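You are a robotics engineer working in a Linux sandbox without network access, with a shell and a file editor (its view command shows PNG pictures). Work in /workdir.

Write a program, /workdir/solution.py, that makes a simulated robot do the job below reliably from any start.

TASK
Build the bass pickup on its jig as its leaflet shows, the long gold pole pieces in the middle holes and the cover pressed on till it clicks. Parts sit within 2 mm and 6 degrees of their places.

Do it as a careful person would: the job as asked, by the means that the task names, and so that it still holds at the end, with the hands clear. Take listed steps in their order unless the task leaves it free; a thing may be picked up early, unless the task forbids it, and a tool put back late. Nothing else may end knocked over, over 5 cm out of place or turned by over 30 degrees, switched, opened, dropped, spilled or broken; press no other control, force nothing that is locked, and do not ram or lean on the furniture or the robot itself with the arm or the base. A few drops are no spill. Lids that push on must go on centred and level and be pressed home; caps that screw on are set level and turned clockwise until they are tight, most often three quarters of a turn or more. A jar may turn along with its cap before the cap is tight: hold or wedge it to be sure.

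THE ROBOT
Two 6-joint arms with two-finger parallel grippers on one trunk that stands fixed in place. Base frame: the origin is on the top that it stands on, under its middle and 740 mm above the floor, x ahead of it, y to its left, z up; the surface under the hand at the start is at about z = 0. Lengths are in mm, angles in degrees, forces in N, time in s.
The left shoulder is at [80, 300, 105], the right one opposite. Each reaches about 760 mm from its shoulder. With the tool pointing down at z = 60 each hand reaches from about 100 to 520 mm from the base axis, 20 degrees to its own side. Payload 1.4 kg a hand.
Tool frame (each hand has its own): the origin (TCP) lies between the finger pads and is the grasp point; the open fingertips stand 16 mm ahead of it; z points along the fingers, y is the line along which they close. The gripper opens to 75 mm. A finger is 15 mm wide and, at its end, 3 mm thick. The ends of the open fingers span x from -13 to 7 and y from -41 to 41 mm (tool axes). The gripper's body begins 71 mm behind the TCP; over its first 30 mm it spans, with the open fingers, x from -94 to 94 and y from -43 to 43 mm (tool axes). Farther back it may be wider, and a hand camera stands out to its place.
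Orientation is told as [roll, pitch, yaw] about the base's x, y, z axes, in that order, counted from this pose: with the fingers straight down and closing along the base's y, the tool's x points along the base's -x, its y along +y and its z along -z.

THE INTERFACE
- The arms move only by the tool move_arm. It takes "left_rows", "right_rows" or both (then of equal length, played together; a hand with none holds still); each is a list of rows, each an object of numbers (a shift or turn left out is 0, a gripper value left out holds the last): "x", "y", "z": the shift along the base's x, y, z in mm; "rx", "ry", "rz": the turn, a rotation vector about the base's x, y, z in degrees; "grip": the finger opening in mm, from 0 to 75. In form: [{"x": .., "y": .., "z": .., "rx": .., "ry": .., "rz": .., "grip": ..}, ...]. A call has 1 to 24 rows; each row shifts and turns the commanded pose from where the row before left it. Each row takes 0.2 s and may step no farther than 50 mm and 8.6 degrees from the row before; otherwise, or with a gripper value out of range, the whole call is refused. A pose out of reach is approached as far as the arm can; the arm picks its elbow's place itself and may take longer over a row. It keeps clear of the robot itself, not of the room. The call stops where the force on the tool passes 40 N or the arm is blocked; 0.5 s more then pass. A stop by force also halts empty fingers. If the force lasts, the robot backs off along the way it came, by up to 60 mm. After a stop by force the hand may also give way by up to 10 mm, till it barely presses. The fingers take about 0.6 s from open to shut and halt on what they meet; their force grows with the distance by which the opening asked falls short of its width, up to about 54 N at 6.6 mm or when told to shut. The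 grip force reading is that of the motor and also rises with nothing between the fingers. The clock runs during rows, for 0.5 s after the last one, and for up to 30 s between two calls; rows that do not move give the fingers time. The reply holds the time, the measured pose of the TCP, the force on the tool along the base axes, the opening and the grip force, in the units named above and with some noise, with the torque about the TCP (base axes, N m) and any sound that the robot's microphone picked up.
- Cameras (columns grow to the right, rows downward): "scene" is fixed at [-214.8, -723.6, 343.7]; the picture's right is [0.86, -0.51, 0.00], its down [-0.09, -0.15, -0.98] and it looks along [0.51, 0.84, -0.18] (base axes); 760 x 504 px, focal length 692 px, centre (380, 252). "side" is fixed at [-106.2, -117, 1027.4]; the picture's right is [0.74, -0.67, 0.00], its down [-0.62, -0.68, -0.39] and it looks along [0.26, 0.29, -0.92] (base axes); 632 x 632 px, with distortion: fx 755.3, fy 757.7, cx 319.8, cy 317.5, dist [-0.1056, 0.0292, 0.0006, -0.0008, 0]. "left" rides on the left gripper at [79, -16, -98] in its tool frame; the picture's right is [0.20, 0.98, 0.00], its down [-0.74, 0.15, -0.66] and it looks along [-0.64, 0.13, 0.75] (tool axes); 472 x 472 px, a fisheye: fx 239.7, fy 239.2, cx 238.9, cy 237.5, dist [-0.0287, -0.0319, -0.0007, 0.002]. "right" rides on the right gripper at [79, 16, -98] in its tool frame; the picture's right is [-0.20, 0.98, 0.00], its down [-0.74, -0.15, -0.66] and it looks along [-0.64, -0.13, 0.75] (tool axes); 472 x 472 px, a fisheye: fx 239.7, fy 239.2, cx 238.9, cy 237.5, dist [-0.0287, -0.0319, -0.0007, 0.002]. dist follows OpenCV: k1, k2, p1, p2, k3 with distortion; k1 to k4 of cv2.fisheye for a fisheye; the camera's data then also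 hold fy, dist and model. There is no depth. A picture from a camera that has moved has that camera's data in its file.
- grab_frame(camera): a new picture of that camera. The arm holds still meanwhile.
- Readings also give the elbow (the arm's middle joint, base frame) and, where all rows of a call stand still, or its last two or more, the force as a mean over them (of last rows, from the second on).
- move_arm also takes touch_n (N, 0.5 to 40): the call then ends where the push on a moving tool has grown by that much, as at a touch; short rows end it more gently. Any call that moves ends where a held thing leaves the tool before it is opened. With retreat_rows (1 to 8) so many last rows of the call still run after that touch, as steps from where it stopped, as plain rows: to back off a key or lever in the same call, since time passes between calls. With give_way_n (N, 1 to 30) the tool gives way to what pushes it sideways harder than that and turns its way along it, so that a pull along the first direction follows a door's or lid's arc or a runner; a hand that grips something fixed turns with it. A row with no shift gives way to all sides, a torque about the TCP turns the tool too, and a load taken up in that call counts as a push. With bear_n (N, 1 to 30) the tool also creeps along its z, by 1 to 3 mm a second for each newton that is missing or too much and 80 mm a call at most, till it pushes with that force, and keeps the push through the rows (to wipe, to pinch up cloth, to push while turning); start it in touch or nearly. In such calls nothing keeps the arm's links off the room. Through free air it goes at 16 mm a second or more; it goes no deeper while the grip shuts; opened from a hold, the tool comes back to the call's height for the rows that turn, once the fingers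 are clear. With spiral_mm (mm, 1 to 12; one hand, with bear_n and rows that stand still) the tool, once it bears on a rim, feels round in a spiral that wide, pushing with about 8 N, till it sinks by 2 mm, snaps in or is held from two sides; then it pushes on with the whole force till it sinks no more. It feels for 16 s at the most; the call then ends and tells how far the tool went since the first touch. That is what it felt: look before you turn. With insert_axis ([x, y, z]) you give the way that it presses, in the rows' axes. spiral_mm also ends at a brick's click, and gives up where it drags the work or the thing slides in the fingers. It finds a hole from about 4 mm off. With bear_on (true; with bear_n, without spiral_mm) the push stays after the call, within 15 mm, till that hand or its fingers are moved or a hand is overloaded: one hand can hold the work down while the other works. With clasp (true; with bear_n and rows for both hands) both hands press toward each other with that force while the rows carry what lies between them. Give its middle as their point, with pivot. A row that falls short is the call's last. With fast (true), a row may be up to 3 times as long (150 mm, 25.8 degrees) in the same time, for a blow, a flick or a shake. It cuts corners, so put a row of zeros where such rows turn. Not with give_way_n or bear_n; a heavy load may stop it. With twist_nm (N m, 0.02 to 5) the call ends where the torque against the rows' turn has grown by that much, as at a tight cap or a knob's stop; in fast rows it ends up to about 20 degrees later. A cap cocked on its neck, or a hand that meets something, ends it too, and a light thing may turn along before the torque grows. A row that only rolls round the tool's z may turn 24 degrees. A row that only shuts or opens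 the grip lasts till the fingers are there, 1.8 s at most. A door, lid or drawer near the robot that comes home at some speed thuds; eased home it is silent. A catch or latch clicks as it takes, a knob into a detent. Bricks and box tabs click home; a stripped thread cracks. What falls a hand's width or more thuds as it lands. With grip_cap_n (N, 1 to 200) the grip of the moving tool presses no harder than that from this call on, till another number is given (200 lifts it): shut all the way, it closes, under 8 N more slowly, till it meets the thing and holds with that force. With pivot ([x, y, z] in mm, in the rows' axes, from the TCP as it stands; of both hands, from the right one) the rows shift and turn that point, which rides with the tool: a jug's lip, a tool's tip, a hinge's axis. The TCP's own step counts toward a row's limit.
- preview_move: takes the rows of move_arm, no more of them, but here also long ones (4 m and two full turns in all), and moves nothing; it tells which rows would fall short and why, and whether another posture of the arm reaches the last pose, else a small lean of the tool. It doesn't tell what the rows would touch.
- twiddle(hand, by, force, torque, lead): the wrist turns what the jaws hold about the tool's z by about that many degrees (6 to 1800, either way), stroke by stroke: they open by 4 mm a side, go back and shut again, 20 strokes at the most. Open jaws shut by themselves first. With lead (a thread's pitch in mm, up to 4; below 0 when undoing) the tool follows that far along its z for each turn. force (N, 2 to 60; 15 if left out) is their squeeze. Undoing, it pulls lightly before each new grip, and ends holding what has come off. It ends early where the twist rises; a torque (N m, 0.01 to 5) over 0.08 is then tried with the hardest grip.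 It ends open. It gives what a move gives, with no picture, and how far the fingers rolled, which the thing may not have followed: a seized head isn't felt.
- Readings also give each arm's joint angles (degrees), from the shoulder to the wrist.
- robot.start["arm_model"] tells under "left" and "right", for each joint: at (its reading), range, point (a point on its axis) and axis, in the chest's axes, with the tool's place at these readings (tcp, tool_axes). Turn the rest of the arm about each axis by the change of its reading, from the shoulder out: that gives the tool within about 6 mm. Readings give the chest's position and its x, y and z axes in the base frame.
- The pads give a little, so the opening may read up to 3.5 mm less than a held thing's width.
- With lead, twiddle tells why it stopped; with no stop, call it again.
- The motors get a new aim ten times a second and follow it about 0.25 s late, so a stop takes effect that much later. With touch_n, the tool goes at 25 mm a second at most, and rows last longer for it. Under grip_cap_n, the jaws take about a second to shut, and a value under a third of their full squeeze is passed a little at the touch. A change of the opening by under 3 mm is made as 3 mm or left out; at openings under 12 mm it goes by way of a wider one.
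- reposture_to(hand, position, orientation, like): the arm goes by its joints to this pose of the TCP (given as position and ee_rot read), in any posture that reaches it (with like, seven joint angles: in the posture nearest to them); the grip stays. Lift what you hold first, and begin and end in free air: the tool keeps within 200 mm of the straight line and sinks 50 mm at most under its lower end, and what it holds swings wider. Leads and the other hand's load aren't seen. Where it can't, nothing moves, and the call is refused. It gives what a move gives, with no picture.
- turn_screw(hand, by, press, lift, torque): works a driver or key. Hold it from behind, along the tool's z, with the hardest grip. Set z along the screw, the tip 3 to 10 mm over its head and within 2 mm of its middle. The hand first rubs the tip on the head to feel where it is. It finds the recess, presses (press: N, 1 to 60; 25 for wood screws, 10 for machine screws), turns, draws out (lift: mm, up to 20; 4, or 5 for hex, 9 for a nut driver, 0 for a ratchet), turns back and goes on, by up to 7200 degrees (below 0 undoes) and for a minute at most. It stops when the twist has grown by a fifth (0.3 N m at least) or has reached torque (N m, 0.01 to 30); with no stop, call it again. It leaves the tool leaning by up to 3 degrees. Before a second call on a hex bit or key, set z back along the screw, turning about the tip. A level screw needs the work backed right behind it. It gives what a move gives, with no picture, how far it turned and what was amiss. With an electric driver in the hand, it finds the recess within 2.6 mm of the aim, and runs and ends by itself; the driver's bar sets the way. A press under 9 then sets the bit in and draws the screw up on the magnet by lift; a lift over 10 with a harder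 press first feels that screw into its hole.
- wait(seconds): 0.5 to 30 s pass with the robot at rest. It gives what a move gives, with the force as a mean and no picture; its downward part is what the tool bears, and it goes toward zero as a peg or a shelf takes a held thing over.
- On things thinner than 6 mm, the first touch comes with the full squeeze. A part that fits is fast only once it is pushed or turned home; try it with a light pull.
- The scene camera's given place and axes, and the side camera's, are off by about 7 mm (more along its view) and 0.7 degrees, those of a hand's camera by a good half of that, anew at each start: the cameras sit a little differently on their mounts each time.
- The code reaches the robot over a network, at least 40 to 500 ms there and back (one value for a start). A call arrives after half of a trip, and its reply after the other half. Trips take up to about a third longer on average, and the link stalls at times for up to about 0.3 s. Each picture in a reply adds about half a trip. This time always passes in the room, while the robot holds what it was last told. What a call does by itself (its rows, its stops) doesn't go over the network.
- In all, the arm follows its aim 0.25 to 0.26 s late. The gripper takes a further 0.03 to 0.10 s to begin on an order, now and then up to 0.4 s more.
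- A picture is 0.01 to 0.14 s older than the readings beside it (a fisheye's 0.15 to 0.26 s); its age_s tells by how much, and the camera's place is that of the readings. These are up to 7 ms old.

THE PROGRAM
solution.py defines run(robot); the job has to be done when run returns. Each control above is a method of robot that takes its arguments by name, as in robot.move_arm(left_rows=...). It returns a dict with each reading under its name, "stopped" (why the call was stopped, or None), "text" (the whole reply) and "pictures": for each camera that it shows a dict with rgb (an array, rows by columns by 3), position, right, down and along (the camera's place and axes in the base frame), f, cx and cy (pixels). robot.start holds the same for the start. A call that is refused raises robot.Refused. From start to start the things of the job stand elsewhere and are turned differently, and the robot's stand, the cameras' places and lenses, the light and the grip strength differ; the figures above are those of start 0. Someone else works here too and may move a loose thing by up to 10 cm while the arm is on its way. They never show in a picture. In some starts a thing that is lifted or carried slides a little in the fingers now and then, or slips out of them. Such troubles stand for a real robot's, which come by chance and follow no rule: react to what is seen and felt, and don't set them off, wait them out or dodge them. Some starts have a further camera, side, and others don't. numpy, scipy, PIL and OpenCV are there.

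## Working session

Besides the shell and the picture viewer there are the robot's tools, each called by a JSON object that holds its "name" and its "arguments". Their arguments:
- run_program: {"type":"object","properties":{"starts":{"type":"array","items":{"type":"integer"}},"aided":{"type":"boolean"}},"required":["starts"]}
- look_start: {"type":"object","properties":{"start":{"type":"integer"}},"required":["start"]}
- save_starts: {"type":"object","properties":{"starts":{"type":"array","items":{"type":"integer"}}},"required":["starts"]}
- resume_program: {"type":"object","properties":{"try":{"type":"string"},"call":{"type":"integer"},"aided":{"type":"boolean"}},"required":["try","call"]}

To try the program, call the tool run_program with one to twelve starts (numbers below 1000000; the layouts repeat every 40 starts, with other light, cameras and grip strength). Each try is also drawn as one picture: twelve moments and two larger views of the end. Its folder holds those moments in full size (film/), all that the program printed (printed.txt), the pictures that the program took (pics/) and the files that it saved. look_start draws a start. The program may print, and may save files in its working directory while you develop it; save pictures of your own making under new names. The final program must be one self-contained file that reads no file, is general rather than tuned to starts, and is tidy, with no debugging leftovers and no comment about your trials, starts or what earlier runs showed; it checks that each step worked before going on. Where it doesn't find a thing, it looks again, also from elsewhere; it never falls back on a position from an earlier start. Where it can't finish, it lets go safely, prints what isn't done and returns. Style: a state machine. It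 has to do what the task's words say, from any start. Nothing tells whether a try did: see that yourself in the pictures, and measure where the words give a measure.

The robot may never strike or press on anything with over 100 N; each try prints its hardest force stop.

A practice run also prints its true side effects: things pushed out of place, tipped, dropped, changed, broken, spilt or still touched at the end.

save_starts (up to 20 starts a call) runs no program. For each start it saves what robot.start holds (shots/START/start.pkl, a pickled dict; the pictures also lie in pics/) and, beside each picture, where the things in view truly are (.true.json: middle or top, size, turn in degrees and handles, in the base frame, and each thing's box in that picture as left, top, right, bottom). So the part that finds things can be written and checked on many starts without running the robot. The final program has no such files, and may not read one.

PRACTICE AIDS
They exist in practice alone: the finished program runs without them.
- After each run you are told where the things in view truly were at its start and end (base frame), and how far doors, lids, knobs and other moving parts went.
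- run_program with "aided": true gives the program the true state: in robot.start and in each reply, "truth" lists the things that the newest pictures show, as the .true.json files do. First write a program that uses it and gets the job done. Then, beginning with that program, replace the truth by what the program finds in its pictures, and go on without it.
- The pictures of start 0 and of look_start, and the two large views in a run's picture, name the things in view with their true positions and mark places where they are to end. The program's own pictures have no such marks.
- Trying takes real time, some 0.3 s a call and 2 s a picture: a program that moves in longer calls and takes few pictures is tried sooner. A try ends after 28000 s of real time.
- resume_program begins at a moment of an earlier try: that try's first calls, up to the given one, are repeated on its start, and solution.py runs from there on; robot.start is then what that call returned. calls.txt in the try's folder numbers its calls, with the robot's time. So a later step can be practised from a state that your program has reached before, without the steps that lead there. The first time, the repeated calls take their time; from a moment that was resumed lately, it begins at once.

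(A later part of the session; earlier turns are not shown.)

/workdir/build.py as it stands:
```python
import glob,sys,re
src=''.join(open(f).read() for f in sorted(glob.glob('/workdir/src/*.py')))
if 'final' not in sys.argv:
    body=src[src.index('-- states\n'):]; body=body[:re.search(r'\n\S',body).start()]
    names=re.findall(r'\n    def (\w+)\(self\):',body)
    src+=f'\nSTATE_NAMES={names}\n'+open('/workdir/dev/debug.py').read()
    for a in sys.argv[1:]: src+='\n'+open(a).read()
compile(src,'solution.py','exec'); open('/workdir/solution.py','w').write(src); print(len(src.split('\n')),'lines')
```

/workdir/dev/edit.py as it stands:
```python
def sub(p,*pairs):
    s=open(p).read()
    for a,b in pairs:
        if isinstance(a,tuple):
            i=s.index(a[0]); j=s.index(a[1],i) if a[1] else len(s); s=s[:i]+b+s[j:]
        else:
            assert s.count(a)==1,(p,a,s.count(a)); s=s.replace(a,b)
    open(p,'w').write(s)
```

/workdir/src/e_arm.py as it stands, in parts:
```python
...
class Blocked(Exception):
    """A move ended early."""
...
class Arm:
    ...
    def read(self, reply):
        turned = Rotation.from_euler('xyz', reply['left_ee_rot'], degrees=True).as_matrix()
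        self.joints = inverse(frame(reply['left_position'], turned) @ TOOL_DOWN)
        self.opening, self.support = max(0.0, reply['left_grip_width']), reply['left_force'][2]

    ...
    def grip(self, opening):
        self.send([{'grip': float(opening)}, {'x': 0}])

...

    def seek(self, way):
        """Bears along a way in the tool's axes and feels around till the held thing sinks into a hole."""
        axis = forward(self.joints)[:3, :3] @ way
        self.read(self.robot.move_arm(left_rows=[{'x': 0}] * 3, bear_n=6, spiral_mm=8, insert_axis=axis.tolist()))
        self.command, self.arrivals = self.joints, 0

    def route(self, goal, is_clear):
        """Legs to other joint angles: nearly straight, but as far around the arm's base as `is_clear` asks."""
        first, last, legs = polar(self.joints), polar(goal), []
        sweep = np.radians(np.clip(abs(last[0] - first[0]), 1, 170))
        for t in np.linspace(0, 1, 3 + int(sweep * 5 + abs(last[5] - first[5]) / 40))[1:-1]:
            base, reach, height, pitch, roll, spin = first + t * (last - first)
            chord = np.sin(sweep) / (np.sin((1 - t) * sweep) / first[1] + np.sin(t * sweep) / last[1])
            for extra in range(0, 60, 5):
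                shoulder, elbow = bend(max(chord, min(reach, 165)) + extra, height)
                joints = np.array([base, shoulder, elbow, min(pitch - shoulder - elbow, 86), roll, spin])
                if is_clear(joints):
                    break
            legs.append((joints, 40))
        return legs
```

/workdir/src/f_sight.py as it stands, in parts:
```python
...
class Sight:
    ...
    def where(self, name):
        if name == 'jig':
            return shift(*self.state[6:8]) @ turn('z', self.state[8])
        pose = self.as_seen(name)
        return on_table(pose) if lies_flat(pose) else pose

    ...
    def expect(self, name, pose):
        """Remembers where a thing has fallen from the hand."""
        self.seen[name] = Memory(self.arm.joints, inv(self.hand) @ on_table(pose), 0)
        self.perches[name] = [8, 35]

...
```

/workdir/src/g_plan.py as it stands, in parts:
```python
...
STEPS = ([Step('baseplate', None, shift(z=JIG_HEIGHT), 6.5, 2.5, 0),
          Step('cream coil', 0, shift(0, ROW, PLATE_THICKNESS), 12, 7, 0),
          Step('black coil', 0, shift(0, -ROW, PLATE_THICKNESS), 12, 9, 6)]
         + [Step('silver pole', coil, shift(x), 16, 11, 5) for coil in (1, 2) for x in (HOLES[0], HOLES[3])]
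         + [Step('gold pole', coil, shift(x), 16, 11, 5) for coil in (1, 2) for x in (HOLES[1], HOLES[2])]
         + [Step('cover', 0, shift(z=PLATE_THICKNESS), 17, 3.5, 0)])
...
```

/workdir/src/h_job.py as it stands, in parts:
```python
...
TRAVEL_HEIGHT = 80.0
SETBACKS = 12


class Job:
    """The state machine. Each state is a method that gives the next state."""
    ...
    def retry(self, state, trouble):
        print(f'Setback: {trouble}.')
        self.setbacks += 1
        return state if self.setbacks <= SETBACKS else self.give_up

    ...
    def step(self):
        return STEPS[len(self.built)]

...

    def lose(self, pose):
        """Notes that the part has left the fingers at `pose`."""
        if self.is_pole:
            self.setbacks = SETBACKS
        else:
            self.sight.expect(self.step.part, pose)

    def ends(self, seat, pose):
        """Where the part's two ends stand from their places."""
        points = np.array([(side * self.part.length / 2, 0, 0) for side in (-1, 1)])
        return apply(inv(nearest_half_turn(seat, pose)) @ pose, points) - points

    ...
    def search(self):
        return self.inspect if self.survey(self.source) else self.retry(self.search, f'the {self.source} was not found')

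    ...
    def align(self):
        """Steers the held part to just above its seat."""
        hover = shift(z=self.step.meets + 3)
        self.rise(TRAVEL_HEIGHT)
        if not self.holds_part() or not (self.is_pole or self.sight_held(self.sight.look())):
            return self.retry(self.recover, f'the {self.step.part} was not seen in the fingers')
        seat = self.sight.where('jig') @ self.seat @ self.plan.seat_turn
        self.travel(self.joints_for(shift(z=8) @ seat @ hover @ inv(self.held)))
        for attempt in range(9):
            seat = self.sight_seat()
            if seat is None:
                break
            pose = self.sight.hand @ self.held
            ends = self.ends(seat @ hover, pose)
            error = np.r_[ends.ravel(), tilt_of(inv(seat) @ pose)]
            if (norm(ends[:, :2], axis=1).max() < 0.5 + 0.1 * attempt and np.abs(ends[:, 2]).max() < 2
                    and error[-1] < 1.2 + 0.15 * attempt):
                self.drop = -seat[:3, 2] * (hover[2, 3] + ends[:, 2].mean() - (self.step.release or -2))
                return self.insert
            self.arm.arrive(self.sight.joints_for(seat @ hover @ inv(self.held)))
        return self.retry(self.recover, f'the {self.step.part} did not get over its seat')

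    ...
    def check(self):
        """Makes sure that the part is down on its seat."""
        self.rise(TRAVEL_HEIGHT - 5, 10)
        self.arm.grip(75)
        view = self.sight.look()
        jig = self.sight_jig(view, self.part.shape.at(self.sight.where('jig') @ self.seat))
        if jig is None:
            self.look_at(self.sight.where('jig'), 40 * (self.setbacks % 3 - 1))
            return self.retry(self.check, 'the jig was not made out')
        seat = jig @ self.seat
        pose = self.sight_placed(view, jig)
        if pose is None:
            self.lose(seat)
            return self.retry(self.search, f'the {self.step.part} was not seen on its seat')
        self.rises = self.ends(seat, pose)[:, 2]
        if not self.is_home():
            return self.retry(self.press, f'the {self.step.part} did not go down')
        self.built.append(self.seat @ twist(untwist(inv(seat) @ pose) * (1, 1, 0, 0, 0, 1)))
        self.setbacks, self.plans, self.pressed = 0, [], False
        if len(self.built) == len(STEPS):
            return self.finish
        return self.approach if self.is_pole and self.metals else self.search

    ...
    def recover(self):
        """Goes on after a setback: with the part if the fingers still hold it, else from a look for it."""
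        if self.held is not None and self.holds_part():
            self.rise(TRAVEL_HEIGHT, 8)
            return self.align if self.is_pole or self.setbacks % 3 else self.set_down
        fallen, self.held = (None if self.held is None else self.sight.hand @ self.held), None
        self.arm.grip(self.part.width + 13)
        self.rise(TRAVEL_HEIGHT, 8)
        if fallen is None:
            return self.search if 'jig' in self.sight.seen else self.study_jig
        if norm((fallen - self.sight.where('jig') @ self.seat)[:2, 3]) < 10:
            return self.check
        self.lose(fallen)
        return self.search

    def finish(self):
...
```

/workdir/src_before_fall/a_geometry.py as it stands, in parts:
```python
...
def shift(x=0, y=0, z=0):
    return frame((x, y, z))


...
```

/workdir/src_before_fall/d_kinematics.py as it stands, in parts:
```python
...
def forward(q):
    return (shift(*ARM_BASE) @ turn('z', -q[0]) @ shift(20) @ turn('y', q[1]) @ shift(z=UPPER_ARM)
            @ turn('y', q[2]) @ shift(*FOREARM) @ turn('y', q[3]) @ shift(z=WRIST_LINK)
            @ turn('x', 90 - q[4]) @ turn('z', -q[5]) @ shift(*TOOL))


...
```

```bash
cd /workdir && python - <<'E'
import numpy as np
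R=np.load('/tmp/R.npy'); ok=R[:,7]<11
np.set_printoptions(precision=2,suppress=True,linewidth=160)
for c,name in ((2,'x'),(3,'y')):
    for lo,hi in ((-2,-.5),(-.5,-.3),(-.3,-.1),(-.1,.1),(.1,.3),(.3,.5),(.5,2)):
        m=(R[:,c]>=lo)&(R[:,c]<hi); print(name,lo,hi,m.sum(),'%.2f'%ok[m].mean(), 'after ok %.2f'%R[m&ok,c+3].mean())
for lo,hi in ((-2,-.7),(-.7,0),(0,.7),(.7,2)):
    m=(R[:,4]>=lo)&(R[:,4]<hi); print('z',lo,hi,m.sum(),'%.2f'%ok[m].mean())
for lo,hi in ((-130,-60),(-60,-30),(-30,-10),(-10,10),(10,30),(30,60),(60,130)):
    m=(R[:,9]>=lo)&(R[:,9]<hi); 
    if m.sum(): print('spin',lo,hi,m.sum(),'%.2f'%ok[m].mean(),'drift ok',(R[m&ok,5:7]-R[m&ok,2:4]).mean(0),'fail',(R[m&~ok,5:7]-R[m&~ok,2:4]).mean(0) if (m&~ok).any() else '')
print(R[~ok][:,[0,1,2,3,5,6,8,9]][:45])
E
```

```text
x -2 -0.5 17 0.65 after ok 0.06
x -0.5 -0.3 40 0.72 after ok 0.07
x -0.3 -0.1 46 0.83 after ok -0.02
x -0.1 0.1 58 0.84 after ok 0.06
x 0.1 0.3 54 0.93 after ok 0.18
x 0.3 0.5 50 0.98 after ok 0.12
x 0.5 2 28 0.93 after ok 0.14
y -2 -0.5 22 0.73 after ok -0.12
y -0.5 -0.3 33 0.88 after ok -0.09
y -0.3 -0.1 55 0.85 after ok -0.05
y -0.1 0.1 55 0.80 after ok -0.02
y 0.1 0.3 52 0.94 after ok 0.01
y 0.3 0.5 58 0.90 after ok 0.07
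y 0.5 2 18 0.83 after ok 0.06
z -2 -0.7 36 0.97
z -0.7 0 101 0.86
z 0 0.7 111 0.85
z 0.7 2 45 0.80
spin -60 -30 84 0.85 drift ok [0.11 0.07] fail [-0.59 -0.48]
spin -30 -10 7 0.86 drift ok [ 0.28 -0.09] fail [-0.95 -0.32]
spin -10 10 39 0.79 drift ok [-0.03 -0.05] fail [-0.9  -0.06]
spin 10 30 20 0.95 drift ok [-0.03 -0.05] fail [-0.99  0.2 ]
spin 30 60 143 0.87 drift ok [-0.03 -0.08] fail [-0.79  0.47]
[[26059.      10.      -0.16    -0.27    -1.15    -0.07    23.      21.  ]
 [26064.       3.       0.18    -0.34    -0.36    -0.33    36.      41.  ]
 [26064.       5.      -0.41     0.06    -1.04    -0.63    46.     -40.  ]
 [26064.       5.      -0.74    -0.19    -0.64    -0.11    46.     -39.  ]
 [26064.       7.       0.65    -0.24     0.21    -1.08    38.     -45.  ]
 [26064.       9.       0.7     -0.56    -0.03    -1.21    51.     -34.  ]
 [26071.       4.       0.21     0.      -0.9     -1.08    51.     -42.  ]
 [26071.       5.       0.01    -0.56    -0.44    -0.45    38.      35.  ]
 [26071.       7.      -0.61     0.01    -1.6      0.67    42.      38.  ]
 [26072.       6.      -0.48    -0.24    -1.25    -1.16    54.     -33.  ]
 [26073.       5.      -0.33    -0.35    -1.13     0.15    35.      32.  ]
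 [26077.       4.      -0.12     0.68     0.64     1.39    51.     -40.  ]
 [26077.       7.      -0.53    -0.03    -1.5      0.59    35.      34.  ]
 [26078.       6.       0.07    -0.51    -0.46    -0.78    56.     -35.  ]
 [28201.       3.      -0.39     0.53    -1.24     1.1     34.      36.  ]
 [28202.       8.      -0.18     0.37    -1.13     0.05   -23.     -24.  ]
 [28203.       3.      -0.37    -0.49    -1.27     0.21    35.      32.  ]
 [28206.       3.       0.46     0.12    -0.72     0.42    35.      33.  ]
 [28206.       3.      -0.38    -0.06    -0.76    -0.01    35.      33.  ]
 [28207.       4.      -0.1     -0.58    -0.28    -0.59     4.       7.  ]
 [28207.       4.      -0.39    -0.27    -0.25    -0.35     4.       6.  ]
 [28207.       8.      -0.58     0.35    -1.39     0.31    -1.       2.  ]
 [28209.       6.      -0.25    -0.25    -0.63    -0.98    56.     -31.  ]
 [28209.       6.      -0.62    -0.07    -1.51    -0.66    56.     -31.  ]
 [28210.       5.      -0.12    -0.      -0.36     0.12    36.      33.  ]
 [28210.       5.      -0.47     0.2     -0.84     0.33    36.      33.  ]
 [28210.       5.       0.18     0.45    -0.87     0.71    37.      34.  ]
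 [28098.       5.       0.29     0.55    -0.66     1.41    38.      36.  ]
 [28098.       5.      -0.09     0.02    -0.95     0.85    37.      36.  ]
 [28098.       5.      -0.12    -0.21    -0.56     0.25    38.      37.  ]
 [28098.       9.      -0.34     0.39    -1.58    -0.33    54.     -38.  ]
 [37416.       4.      -0.18    -0.15    -1.76     0.81    34.      33.  ]
 [37418.       9.      -0.79    -0.48    -1.32    -0.67    53.     -39.  ]
 [37418.      10.      -0.33     0.12    -1.67    -0.29    56.     -36.  ]
 [37429.       6.      -0.2      0.42    -1.26     1.14    41.      43.  ]
 [37437.       5.      -0.09     0.02    -0.78     0.57    35.      34.  ]
 [46527.       6.      -0.06    -0.56    -1.5     -0.41     5.       8.  ]
 [46527.       6.       0.03     0.09    -1.46     0.15     5.       7.  ]
 [46527.       6.      -0.05     0.07    -1.66    -0.42     5.       8.  ]
 [46533.       5.      -0.41    -0.64    -1.25    -0.63   -10.      -9.  ]
 [46533.       7.       0.       0.36    -0.96     0.3     -4.      -4.  ]]
```

```bash
cd /workdir && python - <<'E'
import numpy as np
from scipy.optimize import minimize
R=np.load('/tmp/R.npy'); ok=R[:,7]<11
s=np.radians(R[:,9]); rad=np.c_[np.cos(s),-np.sin(s)]   # radial direction in the part frame
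print('check fail drift along radial',((R[~ok,5:7]-R[~ok,2:4])*rad[~ok]).sum(1).mean())
def nll(p,mode):
    b={'none':0,'hand':np.array([p[2],p[3]]),'radial':p[2]*rad+p[3]*rad[:,::-1]*(-1,1),'both':p[2]*rad+np.array([p[3],0])}[mode]
    d=np.linalg.norm(R[:,2:4]-b,axis=1); P=1/(1+np.exp((d-p[0])/p[1]))
    return -np.log(np.where(ok,P,1-P)+1e-9).sum()
for m in ('none','hand','radial','both'):
    r=minimize(nll,[1.2,.3,.2,0],args=(m,),method='Nelder-Mead'); print(m,r.x.round(2),round(r.fun,1))
# same for coils, plate and cover
import glob,re
rows=[]
for f in sorted(glob.glob('runs/02[4-9]*/log.txt')+glob.glob('runs/03[0-7]*/log.txt')+glob.glob('runs/046*/log.txt')):
    for l in open(f):
        if l.startswith('STATE'): st,k=l.split()[1],int(l.split()[2])
        v=lambda: np.array(re.search(r'\[(.*?)\]',l)[1].split(),float)
        if '>align error' in l: al=v()
        if '>insert error' in l and st=='insert' and k in(0,1,2,11):
            e=v(); rows.append((k,(al[0]+al[3])/2,(al[1]+al[4])/2,(e[0]+e[3])/2,(e[1]+e[4])/2,max(e[2],e[5])<{0:2.5,1:7,2:9,11:3.5}[k]))
Q=np.array(rows)
for k in (0,1,2,11):
    m=Q[:,0]==k; print(k,m.sum(),Q[m,5].mean().round(2),Q[m&(Q[:,5]==0)][:,1:5].round(1).tolist())
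E
```

```text
check fail drift along radial -0.8675332379126695
none [ 2.97  1.38  0.4  -0.02] 118.3
hand [1.64 0.4  0.74 0.24] 108.0
radial [1.69 0.45 0.69 0.2 ] 110.3
both [1.53 0.4  0.14 0.52] 108.7
0 43 1.0 []
1 44 0.98 [[-0.4, -0.0, -2.1, 0.0]]
2 47 0.91 [[-0.3, 0.4, -1.5, 0.2], [0.1, 0.3, -0.5, -0.1], [-0.3, -0.2, -0.7, -0.4], [0.3, -0.5, -0.1, -0.4]]
11 32 1.0 []
```

```bash
cd /workdir && cp -r src src_042 && python - <<'E'
exec(open('dev/edit.py').read())
sub('src/e_arm.py',
(("    def seek(self, way):","    def route("),
'''    def seek(self, way):
        """Bears along a way in the tool's axes and feels around till the held thing sinks into a hole.

        The search leaves the command astray; a stop by touch brings it back to where the tool is.
        """
        axis = forward(self.joints)[:3, :3] @ way
        self.robot.move_arm(left_rows=[{'x': 0}] * 3, bear_n=6, spiral_mm=8, insert_axis=axis.tolist())
        self.read(self.robot.move_arm(left_rows=[{'z': -1.5}] * 8, touch_n=2))
        self.command, self.arrivals = self.joints, 0

'''))
sub('src/h_job.py',
("SETBACKS = 12\n","SETBACKS = 12\nOVERAIM = (0.45, 0.1)  # a held part looks a little farther from the camera than it is\n"),
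("        hover = shift(z=self.step.meets + 3)\n","        hover = shift(*OVERAIM, self.step.meets + 3)\n"))
E
cat > dev/h_miss.py <<'E'
def hook(job, spy):
    del STEPS[5:11]
    _align = Job.align
    def align(self):
        global OVERAIM
        k = len(self.built)
        OVERAIM = (0.45, 0.1) if self.setbacks >= 2 or k in (0, 5) else [(-1.5, 0), (0, 2), (2.5, 0), (-0.5, -2)][k % 4]
        return _align(self)
    align.__name__ = 'align'; Job.align = align
E
python build.py dev/h_miss.py
```

```text
1570 lines
```

{"name": "run_program", "arguments": {"starts": [527,506]}}

```text
start 527: the program ran to its end; ended at 459 s after 239 calls; force stops 0; side effects: none; picture: runs/047_start527/film.png
truly, at the start (base frame, mm): brass baseplate middle [153.0, 459.0, 22.0], turned -23.0 degrees; black coil middle [303.0, 518.0, 8.0], turned -142.0 degrees; cream coil middle [367.0, 414.0, 8.0], turned -106.0 degrees; short silver pole piece middle [243.0, 148.0, 16.0], turned -89.0 degrees; long gold pole piece middle [323.0, 191.0, 17.0], turned -89.0 degrees; long gold pole piece middle [203.0, 190.0, 17.0], turned -89.0 degrees; short silver pole piece middle [283.0, 149.0, 16.0], turned -89.0 degrees; short silver pole piece middle [283.0, 191.0, 16.0], turned -89.0 degrees; long gold pole piece middle [203.0, 148.0, 17.0], turned -89.0 degrees; long gold pole piece middle [323.0, 149.0, 17.0], turned -89.0 degrees; short silver pole piece middle [243.0, 190.0, 16.0], turned -89.0 degrees; blue pickup cover middle [366.0, 277.0, 9.0], turned -99.0 degrees; bass pickup leaflet middle [527.0, 326.0, 133.0], turned -87.0 degrees; pole piece holder middle [263.0, 170.0, 6.0], turned -89.0 degrees; cream pickup ring middle [385.0, -92.0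, 18.0], turned -90.0 degrees; preamp battery middle [275.0, -125.0, 9.0], turned 0.0 degrees
truly, at the end (base frame, mm): brass baseplate middle [260.0, 309.0, 35.0], turned -90.0 degrees; black coil middle [248.0, 310.0, 39.0], turned -90.0 degrees; cream coil middle [272.0, 309.0, 39.0], turned -90.0 degrees; short silver pole piece middle [272.0, 338.0, 40.0], turned -45.0 degrees; long gold pole piece middle [323.0, 191.0, 17.0], turned -89.0 degrees; long gold pole piece middle [203.0, 190.0, 17.0], turned -89.0 degrees; short silver pole piece middle [283.0, 149.0, 16.0], turned -89.0 degrees; short silver pole piece middle [283.0, 191.0, 16.0], turned -89.0 degrees; long gold pole piece middle [203.0, 148.0, 17.0], turned -89.0 degrees; long gold pole piece middle [323.0, 149.0, 17.0], turned -89.0 degrees; short silver pole piece middle [273.0, 281.0, 40.0], turned -55.0 degrees; blue pickup cover middle [260.0, 310.0, 40.0], turned 90.0 degrees; pole piece holder middle [263.0, 170.0, 6.0], turned -89.0 degrees; baseplate rest middle [189.0, 482.0, 8.0], turned -112.0 degrees; bass pickup leaflet middle [527.0, 326.0, 133.0], turned -87.0 degrees; guitar body leaflet middle [643.0, -375.0, 183.0], turned -90.0 degrees
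Setback: the cream coil did not go in.
Setback: the cream coil did not go in.
Setback: the black coil did not go in.
Setback: the black coil did not go in.
Setback: the silver pole did not go in.
Setback: the silver pole did not go in.
Setback: the silver pole did not go in.
Setback: the silver pole did not go in.
Setback: the silver pole did not go in.
built 6 calls 239 sim 459 real 450 click 1 ['1:eam coil did not go in', '1:eam coil did not go in', '2:ack coil did not go in', '2:ack coil did not go in', '3:ver pole did not go in', '3:ver pole did not go in', '4:ver pole did not go in', '4:ver pole did not go in']

start 506: the program ran to its end; ended at 481 s after 235 calls; force stops 0; side effects: none; picture: runs/047_start506/film.png
truly, at the start (base frame, mm): brass baseplate middle [349.0, 340.0, 7.0], turned -3.0 degrees; black coil middle [444.0, 224.0, 8.0], turned -91.0 degrees; cream coil middle [332.0, 272.0, 8.0], turned -66.0 degrees; short silver pole piece middle [274.0, -47.0, 16.0], turned -82.0 degrees; long gold pole piece middle [347.0, 6.0, 17.0], turned -82.0 degrees; long gold pole piece middle [228.0, -11.0, 17.0], turned -82.0 degrees; short silver pole piece middle [314.0, -41.0, 16.0], turned -82.0 degrees; short silver pole piece middle [307.0, 0.0, 16.0], turned -82.0 degrees; long gold pole piece middle [234.0, -53.0, 17.0], turned -82.0 degrees; long gold pole piece middle [353.0, -35.0, 17.0], turned -82.0 degrees; short silver pole piece middle [268.0, -6.0, 16.0], turned -82.0 degrees; blue pickup cover middle [400.0, 89.0, 9.0], turned -90.0 degrees; cream pickup ring middle [385.0, -292.0, 18.0], turned -90.0 degrees; ribbed parts board middle [430.0, -250.0, 7.0], turned -90.0 degrees; cream pickup ring middle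 [385.0, -208.0, 18.0], turned -90.0 degrees; white pickguard middle [481.0, -248.0, 16.0], turned -90.0 degrees
truly, at the end (base frame, mm): brass baseplate middle [260.0, 110.0, 35.0], turned -90.0 degrees; black coil middle [249.0, 110.0, 39.0], turned 90.0 degrees; cream coil middle [272.0, 111.0, 39.0], turned -90.0 degrees; short silver pole piece middle [272.0, 139.0, 40.0], turned -31.0 degrees; long gold pole piece middle [347.0, 6.0, 17.0], turned -81.0 degrees; long gold pole piece middle [228.0, -12.0, 17.0], turned -81.0 degrees; short silver pole piece middle [314.0, -41.0, 16.0], turned -81.0 degrees; short silver pole piece middle [307.0, 0.0, 16.0], turned -81.0 degrees; long gold pole piece middle [235.0, -53.0, 17.0], turned -81.0 degrees; long gold pole piece middle [353.0, -36.0, 17.0], turned -81.0 degrees; short silver pole piece middle [272.0, 82.0, 40.0], turned -31.0 degrees; blue pickup cover middle [260.0, 110.0, 40.0], turned 90.0 degrees; cream pickup ring middle [385.0, -292.0, 18.0], turned -90.0 degrees; preamp battery middle [275.0, -325.0, 9.0], turned 0.0 degrees; black pickup middle [275.0, -260.0, 10.0], turned -90.0 degrees; pole piece holder middle [291.0, -24.0, 6.0], turned -81.0 degrees
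Setback: the black coil did not go in.
Setback: the black coil did not go in.
Setback: the silver pole did not go in.
Setback: the silver pole did not go in.
Setback: the fingers did not get over the cover.
built 6 calls 235 sim 481 real 422 click 1 ['2:ack coil did not go in', '2:ack coil did not go in', '3:ver pole did not go in', '3:ver pole did not go in', '5:not get over the cover']
```

```bash
cd /workdir && python build.py final >/dev/null; for r in 047_start527 047_start506; do grep -v "fit@\|arrive q" runs/$r/log.txt | sed -E "s/ off \[.*//; s/ +/ /g; s/\[ /[/g; s/\{'bear_n[^}]*\}/SPIRAL/; s/ g [0-9. ]+//; s/the left tool went since the first touch/went/" | grep -B3 -A9 "STATE seek" | grep -v "^STATE\|RETRY" | cut -c1-135; done
```

```text
 #72 t133 move n10 [271.0, 316.1, 68.6] F [0.0, 2.2, 19.4]
 >insert error [-0.41 2.54 11.91 -0.41 2.40 11.94]
 #74 t146 move n3 SPIRAL [272.1, 317.8, 59.3] F [0.1, 0.0, 2.3]stopped in row 3 (left hand): it sank and bears again, or is held from t
 #75 t148 move n8 {'touch_n': 2} [272.2, 317.4, 59.5] F [0.1, -1.8, 1.4]stopped in row 4 (left hand): the force on the tool changed by 
 >insert error [0.55 -0.13 0.81 0.54 -0.04 -0.38]
 #77 t150 move n2 [272.2, 317.8, 59.5] F [-0.2, -0.4, 0.2]
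 #78 t151 move n6 [270.5, 316.8, 91.4] F [0.6, -1.0, -3.6]
 #79 t153 move n2 [270.2, 317.0, 92.2] F [0.5, 0.1, -3.9]
--
 #108 t200 move n6 [249.0, 317.7, 68.5] F [-0.5, 2.5, 11.8]
 >insert error [2.31 0.04 12.91 2.31 -0.07 12.83]
 #110 t217 move n3 SPIRAL [247.4, 316.5, 64.2] F [2.7, -3.1, 6.8]went: [-1.0, -2.9, -5.3]
 #111 t218 move n8 {'touch_n': 2} [248.3, 315.5, 64.7] F [0.1, 0.2, 1.9]stopped in row 3 (left hand): the force on the tool changed by 
 >insert error [-0.15 -0.08 7.74 -0.16 0.60 7.28]
 #113 t220 move n2 [245.3, 314.2, 64.9] F [0.2, -1.0, 1.0]
 #114 t221 move n5 [243.5, 314.2, 89.5] F [1.6, 1.1, -4.0]
 #115 t223 move n2 [243.4, 313.6, 90.4] F [0.0, 0.1, -4.5]
--
 #148 t278 move n8 [272.7, 336.5, 73.0] F [0.5, 0.8, 13.5]
 >insert error [-1.36 -2.40 15.79 -1.36 -2.40 15.79]
 #150 t296 move n3 SPIRAL [270.6, 339.4, 73.6] F [1.4, -3.2, 9.1]went: [-1.3, 0.7, -0.1]
 #151 t297 move n8 {'touch_n': 2} [271.2, 338.4, 74.2] F [0.3, 0.8, 3.6]stopped in row 5 (left hand): the force on the tool changed by 
 >insert error [-1.94 -1.68 15.65 -1.94 -1.68 15.65]
 #153 t299 move n5 [270.8, 338.5, 92.2] F [0.8, 0.5, -4.3]
 #154 t302 move n12 [273.2, 340.9, 83.6] F [-0.2, 1.6, 3.2]
 >align error [-1.79 1.39 6.83 -1.79 1.39 6.83 0.24]
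 #156 t305 move n11 [274.0, 339.6, 76.1] F [-0.2, 1.3, 3.0]
--
 #188 t352 move n8 [271.4, 279.2, 72.9] F [4.2, 1.5, 15.1]
 >insert error [-1.95 -0.02 15.18 -1.95 -0.02 15.18]
 #190 t369 move n3 SPIRAL [270.0, 281.8, 73.7] F [3.3, -2.9, 7.9]went: [-1.3, 0.5, 0.1]
 #191 t370 move n8 {'touch_n': 2} [270.3, 280.9, 74.4] F [0.3, 0.4, 1.7]stopped in row 4 (left hand): the force on the tool changed by 
 >insert error [-2.21 0.40 15.19 -2.21 0.40 15.19]
 #193 t372 move n5 [268.9, 281.4, 92.4] F [0.0, -0.6, -4.0]
 #194 t375 move n12 [272.1, 281.1, 83.6] F [-1.1, 0.9, 4.0]
 >align error [-1.51 1.41 6.25 -1.51 1.41 6.25 0.09]
 #196 t378 move n11 [274.4, 280.5, 77.1] F [0.9, 2.1, 3.5]
--
 #200 t384 move n8 [272.3, 279.5, 72.4] F [1.9, 1.2, 14.8]
 >insert error [-0.97 0.16 14.77 -0.97 0.16 14.77]
 #202 t400 move n3 SPIRAL [274.0, 277.2, 62.7] F [0.9, -0.5, 2.9]stopped in row 3 (left hand): it sank and bears again, or is held from
 #203 t401 move n8 {'touch_n': 2} [273.7, 277.7, 62.9] F [0.2, -0.4, 1.8]stopped in row 4 (left hand): the force on the tool changed by
 >insert error [-0.01 0.10 4.81 -0.01 0.10 4.81]
 #205 t402 move n2 [273.1, 279.3, 63.5] F [-0.5, 1.4, 0.2]
 #206 t404 move n5 [272.7, 279.8, 87.6] F [-0.4, 0.1, -2.9]
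 #207 t405 move n2 [272.4, 280.0, 88.1] F [-0.5, 0.4, -4.4]
 #112 t231 move n6 [256.0, 112.8, 70.6] F [2.1, -1.4, 10.0]
 >insert error [2.22 -0.62 12.65 2.22 0.08 12.16]
 #114 t249 move n3 SPIRAL [253.2, 102.7, 62.5] F [1.7, 1.3, 1.9]went: [-2.2, -9.4, -8.5]
 #115 t250 move n8 {'touch_n': 2} [254.1, 102.0, 59.6] F [0.5, 0.4, 0.9]stopped in row 6 (left hand): the force on the tool changed by 
 >insert error [12.57 -1.76 1.34 12.55 -1.38 -0.39]
 #117 t253 move n7 [253.3, 103.7, 94.8] F [0.6, 0.5, -4.7]
 #119 t257 move n13 [254.6, 115.7, 77.9] F [0.5, 2.1, 2.0]
 >align error [-1.22 -2.45 5.11 -1.23 -2.32 4.04 0.83]
 #121 t261 move n12 [257.5, 114.8, 73.9] F [1.0, 1.4, 3.6]
--
 #157 t327 move n8 [275.4, 140.2, 74.3] F [4.9, -1.4, 14.4]
 >insert error [-1.43 -1.70 15.27 -1.43 -1.70 15.27]
 #159 t338 move n3 SPIRAL [277.5, 144.1, 63.2] F [-0.2, 0.1, 2.2]stopped in row 3 (left hand): it sank and bears again, or is held from
 #160 t340 move n8 {'touch_n': 2} [277.3, 143.8, 63.3] F [0.1, 0.8, 1.3]stopped in row 5 (left hand): the force on the tool changed by 
 >insert error [0.68 0.35 3.96 0.68 0.35 3.96]
 #162 t342 move n2 [277.6, 144.2, 63.5] F [-0.8, 0.1, 0.4]
 #163 t344 move n5 [277.5, 144.2, 88.2] F [0.2, -0.4, -3.3]
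 #164 t345 move n2 [277.0, 144.5, 88.7] F [-0.5, -0.1, -5.4]
```

```bash
cd /workdir && python - <<'E'
exec(open('dev/edit.py').read())
sub('src/h_job.py',
(("    def lose(self, pose):","    def ends("),
'''    def after_fall(self, pose):
        """The state to go on with when the part has left the fingers at `pose`; a pole can't be stood up again."""
        if self.is_pole:
            return self.give_up
        self.sight.expect(self.step.part, pose)
        return self.search

'''),
("""            self.lose(seat)
            return self.retry(self.search, f'the {self.step.part} was not seen on its seat')
""","""            return self.retry(self.after_fall(seat), f'the {self.step.part} was not seen on its seat')
"""),
("""        if norm((fallen - self.sight.where('jig') @ self.seat)[:2, 3]) < 10:
            return self.check
        self.lose(fallen)
        return self.search
""","""        over_seat = norm((fallen - self.sight.where('jig') @ self.seat)[:2, 3]) < 10
        return self.check if over_seat else self.after_fall(fallen)
"""))
E
python build.py final; python - <<'E'
import glob,re
for f in sorted(glob.glob('/workdir/runs/*/log.txt')):
    ev=[];k=0;st='';takes=0;t0=0;last=0
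    for l in open(f):
        if l.startswith('STATE'):
            p=l.split(); st=p[1]
            try:k=int(p[2])
            except: pass
            if st=='take': takes+=1; t0=last
        m=re.search(r'#(\d+) t(\d+)',l)
        if m: last=int(m[2])
        if m and 'left the tool' in l: ev.append(f'k{k} carry{takes} {st} +{last-t0}s')
    if ev: print(f.split('/')[3],'takes',takes,ev)
E
```

```text
1477 lines
015_start1 takes 1 ['k0 carry1 align +12s']
022_start57 takes 15 ['k0 carry1 take +7s', 'k0 carry2 take +6s']
022_start70 takes 13 ['k0 carry1 align +8s']
023_start20 takes 13 ['k0 carry1 align +13s']
023_start31 takes 7 ['k0 carry1 align +9s']
026_start77 takes 13 ['k0 carry1 align +12s']
027_start119 takes 7 ['k1 carry2 take +7s', 'k1 carry3 align +9s']
027_start120 takes 4 ['k2 carry3 align +8s']
027_start138 takes 4 ['k2 carry3 take +7s']
028_start204 takes 14 ['k2 carry3 take +7s']
028_start208 takes 5 ['k0 carry1 align +13s', 'k2 carry4 align +8s']
037_start208 takes 13 ['k2 carry3 align +8s']
039_start218 takes 6 ['k0 carry1 align +9s']
039_start221 takes 5 ['k2 carry3 align +8s']
```

```bash
cd /workdir && cat > dev/h_droppole.py <<'E'
def hook(job, spy):
    _travel = Job.travel; done = []
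    def travel(self, joints, grip=None):
        if self.is_pole and self.held is not None and not done:
            done.append(1); self.arm.grip(40); self.arm.grip(0)
            raise Blocked('emulated slip')
        return _travel(self, joints, grip)
    Job.travel = travel
E
python build.py dev/h_droppole.py
```

```text
1566 lines
```

{"name": "run_program", "arguments": {"starts": [507]}}

```text
start 507: the program ran to its end; ended at 208 s after 114 calls; force stops 0; side effects: none; picture: runs/048_start507/film.png
truly, at the start (base frame, mm): brass baseplate middle [387.0, 293.0, 7.0], turned -80.0 degrees; black coil middle [304.0, 299.0, 8.0], turned -98.0 degrees; cream coil middle [120.0, 133.0, 8.0], turned -57.0 degrees; short silver pole piece middle [226.0, -103.0, 16.0], turned -76.0 degrees; long gold pole piece middle [293.0, -42.0, 17.0], turned -76.0 degrees; long gold pole piece middle [177.0, -72.0, 17.0], turned -76.0 degrees; short silver pole piece middle [264.0, -93.0, 16.0], turned -76.0 degrees; short silver pole piece middle [254.0, -52.0, 16.0], turned -76.0 degrees; long gold pole piece middle [187.0, -113.0, 17.0], turned -76.0 degrees; long gold pole piece middle [303.0, -83.0, 17.0], turned -76.0 degrees; short silver pole piece middle [215.0, -62.0, 16.0], turned -76.0 degrees; blue pickup cover middle [383.0, 66.0, 9.0], turned 180.0 degrees; cream pickup ring middle [385.0, -292.0, 18.0], turned -90.0 degrees; ribbed parts board middle [430.0, -250.0, 7.0], turned -90.0 degrees; cream pickup ring middle [385.0, -208.0, 18.0], turned -90.0 degrees; white pickguard middle [481.0, -248.0, 16.0], turned -90.0 degrees
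truly, at the end (base frame, mm): brass baseplate middle [260.0, 110.0, 35.0], turned 90.0 degrees; black coil middle [247.0, 110.0, 39.0], turned 90.0 degrees; cream coil middle [272.0, 111.0, 39.0], turned -90.0 degrees; short silver pole piece middle [226.0, -103.0, 16.0], turned -73.0 degrees; long gold pole piece middle [293.0, -42.0, 17.0], turned -76.0 degrees; long gold pole piece middle [177.0, -72.0, 17.0], turned -76.0 degrees; short silver pole piece middle [265.0, -93.0, 16.0], turned -76.0 degrees; short silver pole piece middle [254.0, -52.0, 16.0], turned -76.0 degrees; long gold pole piece middle [187.0, -113.0, 17.0], turned -76.0 degrees; long gold pole piece middle [303.0, -83.0, 17.0], turned -76.0 degrees; short silver pole piece middle [215.0, -62.0, 16.0], turned -76.0 degrees; blue pickup cover middle [383.0, 66.0, 9.0], turned 180.0 degrees; cream pickup ring middle [385.0, -292.0, 18.0], turned -90.0 degrees; pole piece holder middle [240.0, -78.0, 6.0], turned -76.0 degrees; preamp battery middle [275.0, -325.0, 9.0], turned 0.0 degrees; gold pickup middle [275.0, -185.0, 10.0], turned -90.0 degrees
Setback: emulated slip.
Not done: silver pole, silver pole, silver pole, silver pole, gold pole, gold pole, gold pole, gold pole, cover
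built 3 calls 114 sim 208 real 191 click 0 ['3:emulated slip']
```

```bash
cd /workdir && python build.py final && awk 'length>120' solution.py | wc -l && grep -n -i "debug\|dbg\|pickle\|open(\|trial\|start[0-9]\|TODO" solution.py; grep -n "print(" solution.py; cp solution.py sol_049.py
```

```text
1477 lines
0
1002:        print(f'Setback: {trouble}.')
1469:        print('Not done:', ', '.join(step.part for step in STEPS[len(self.built):]))
```

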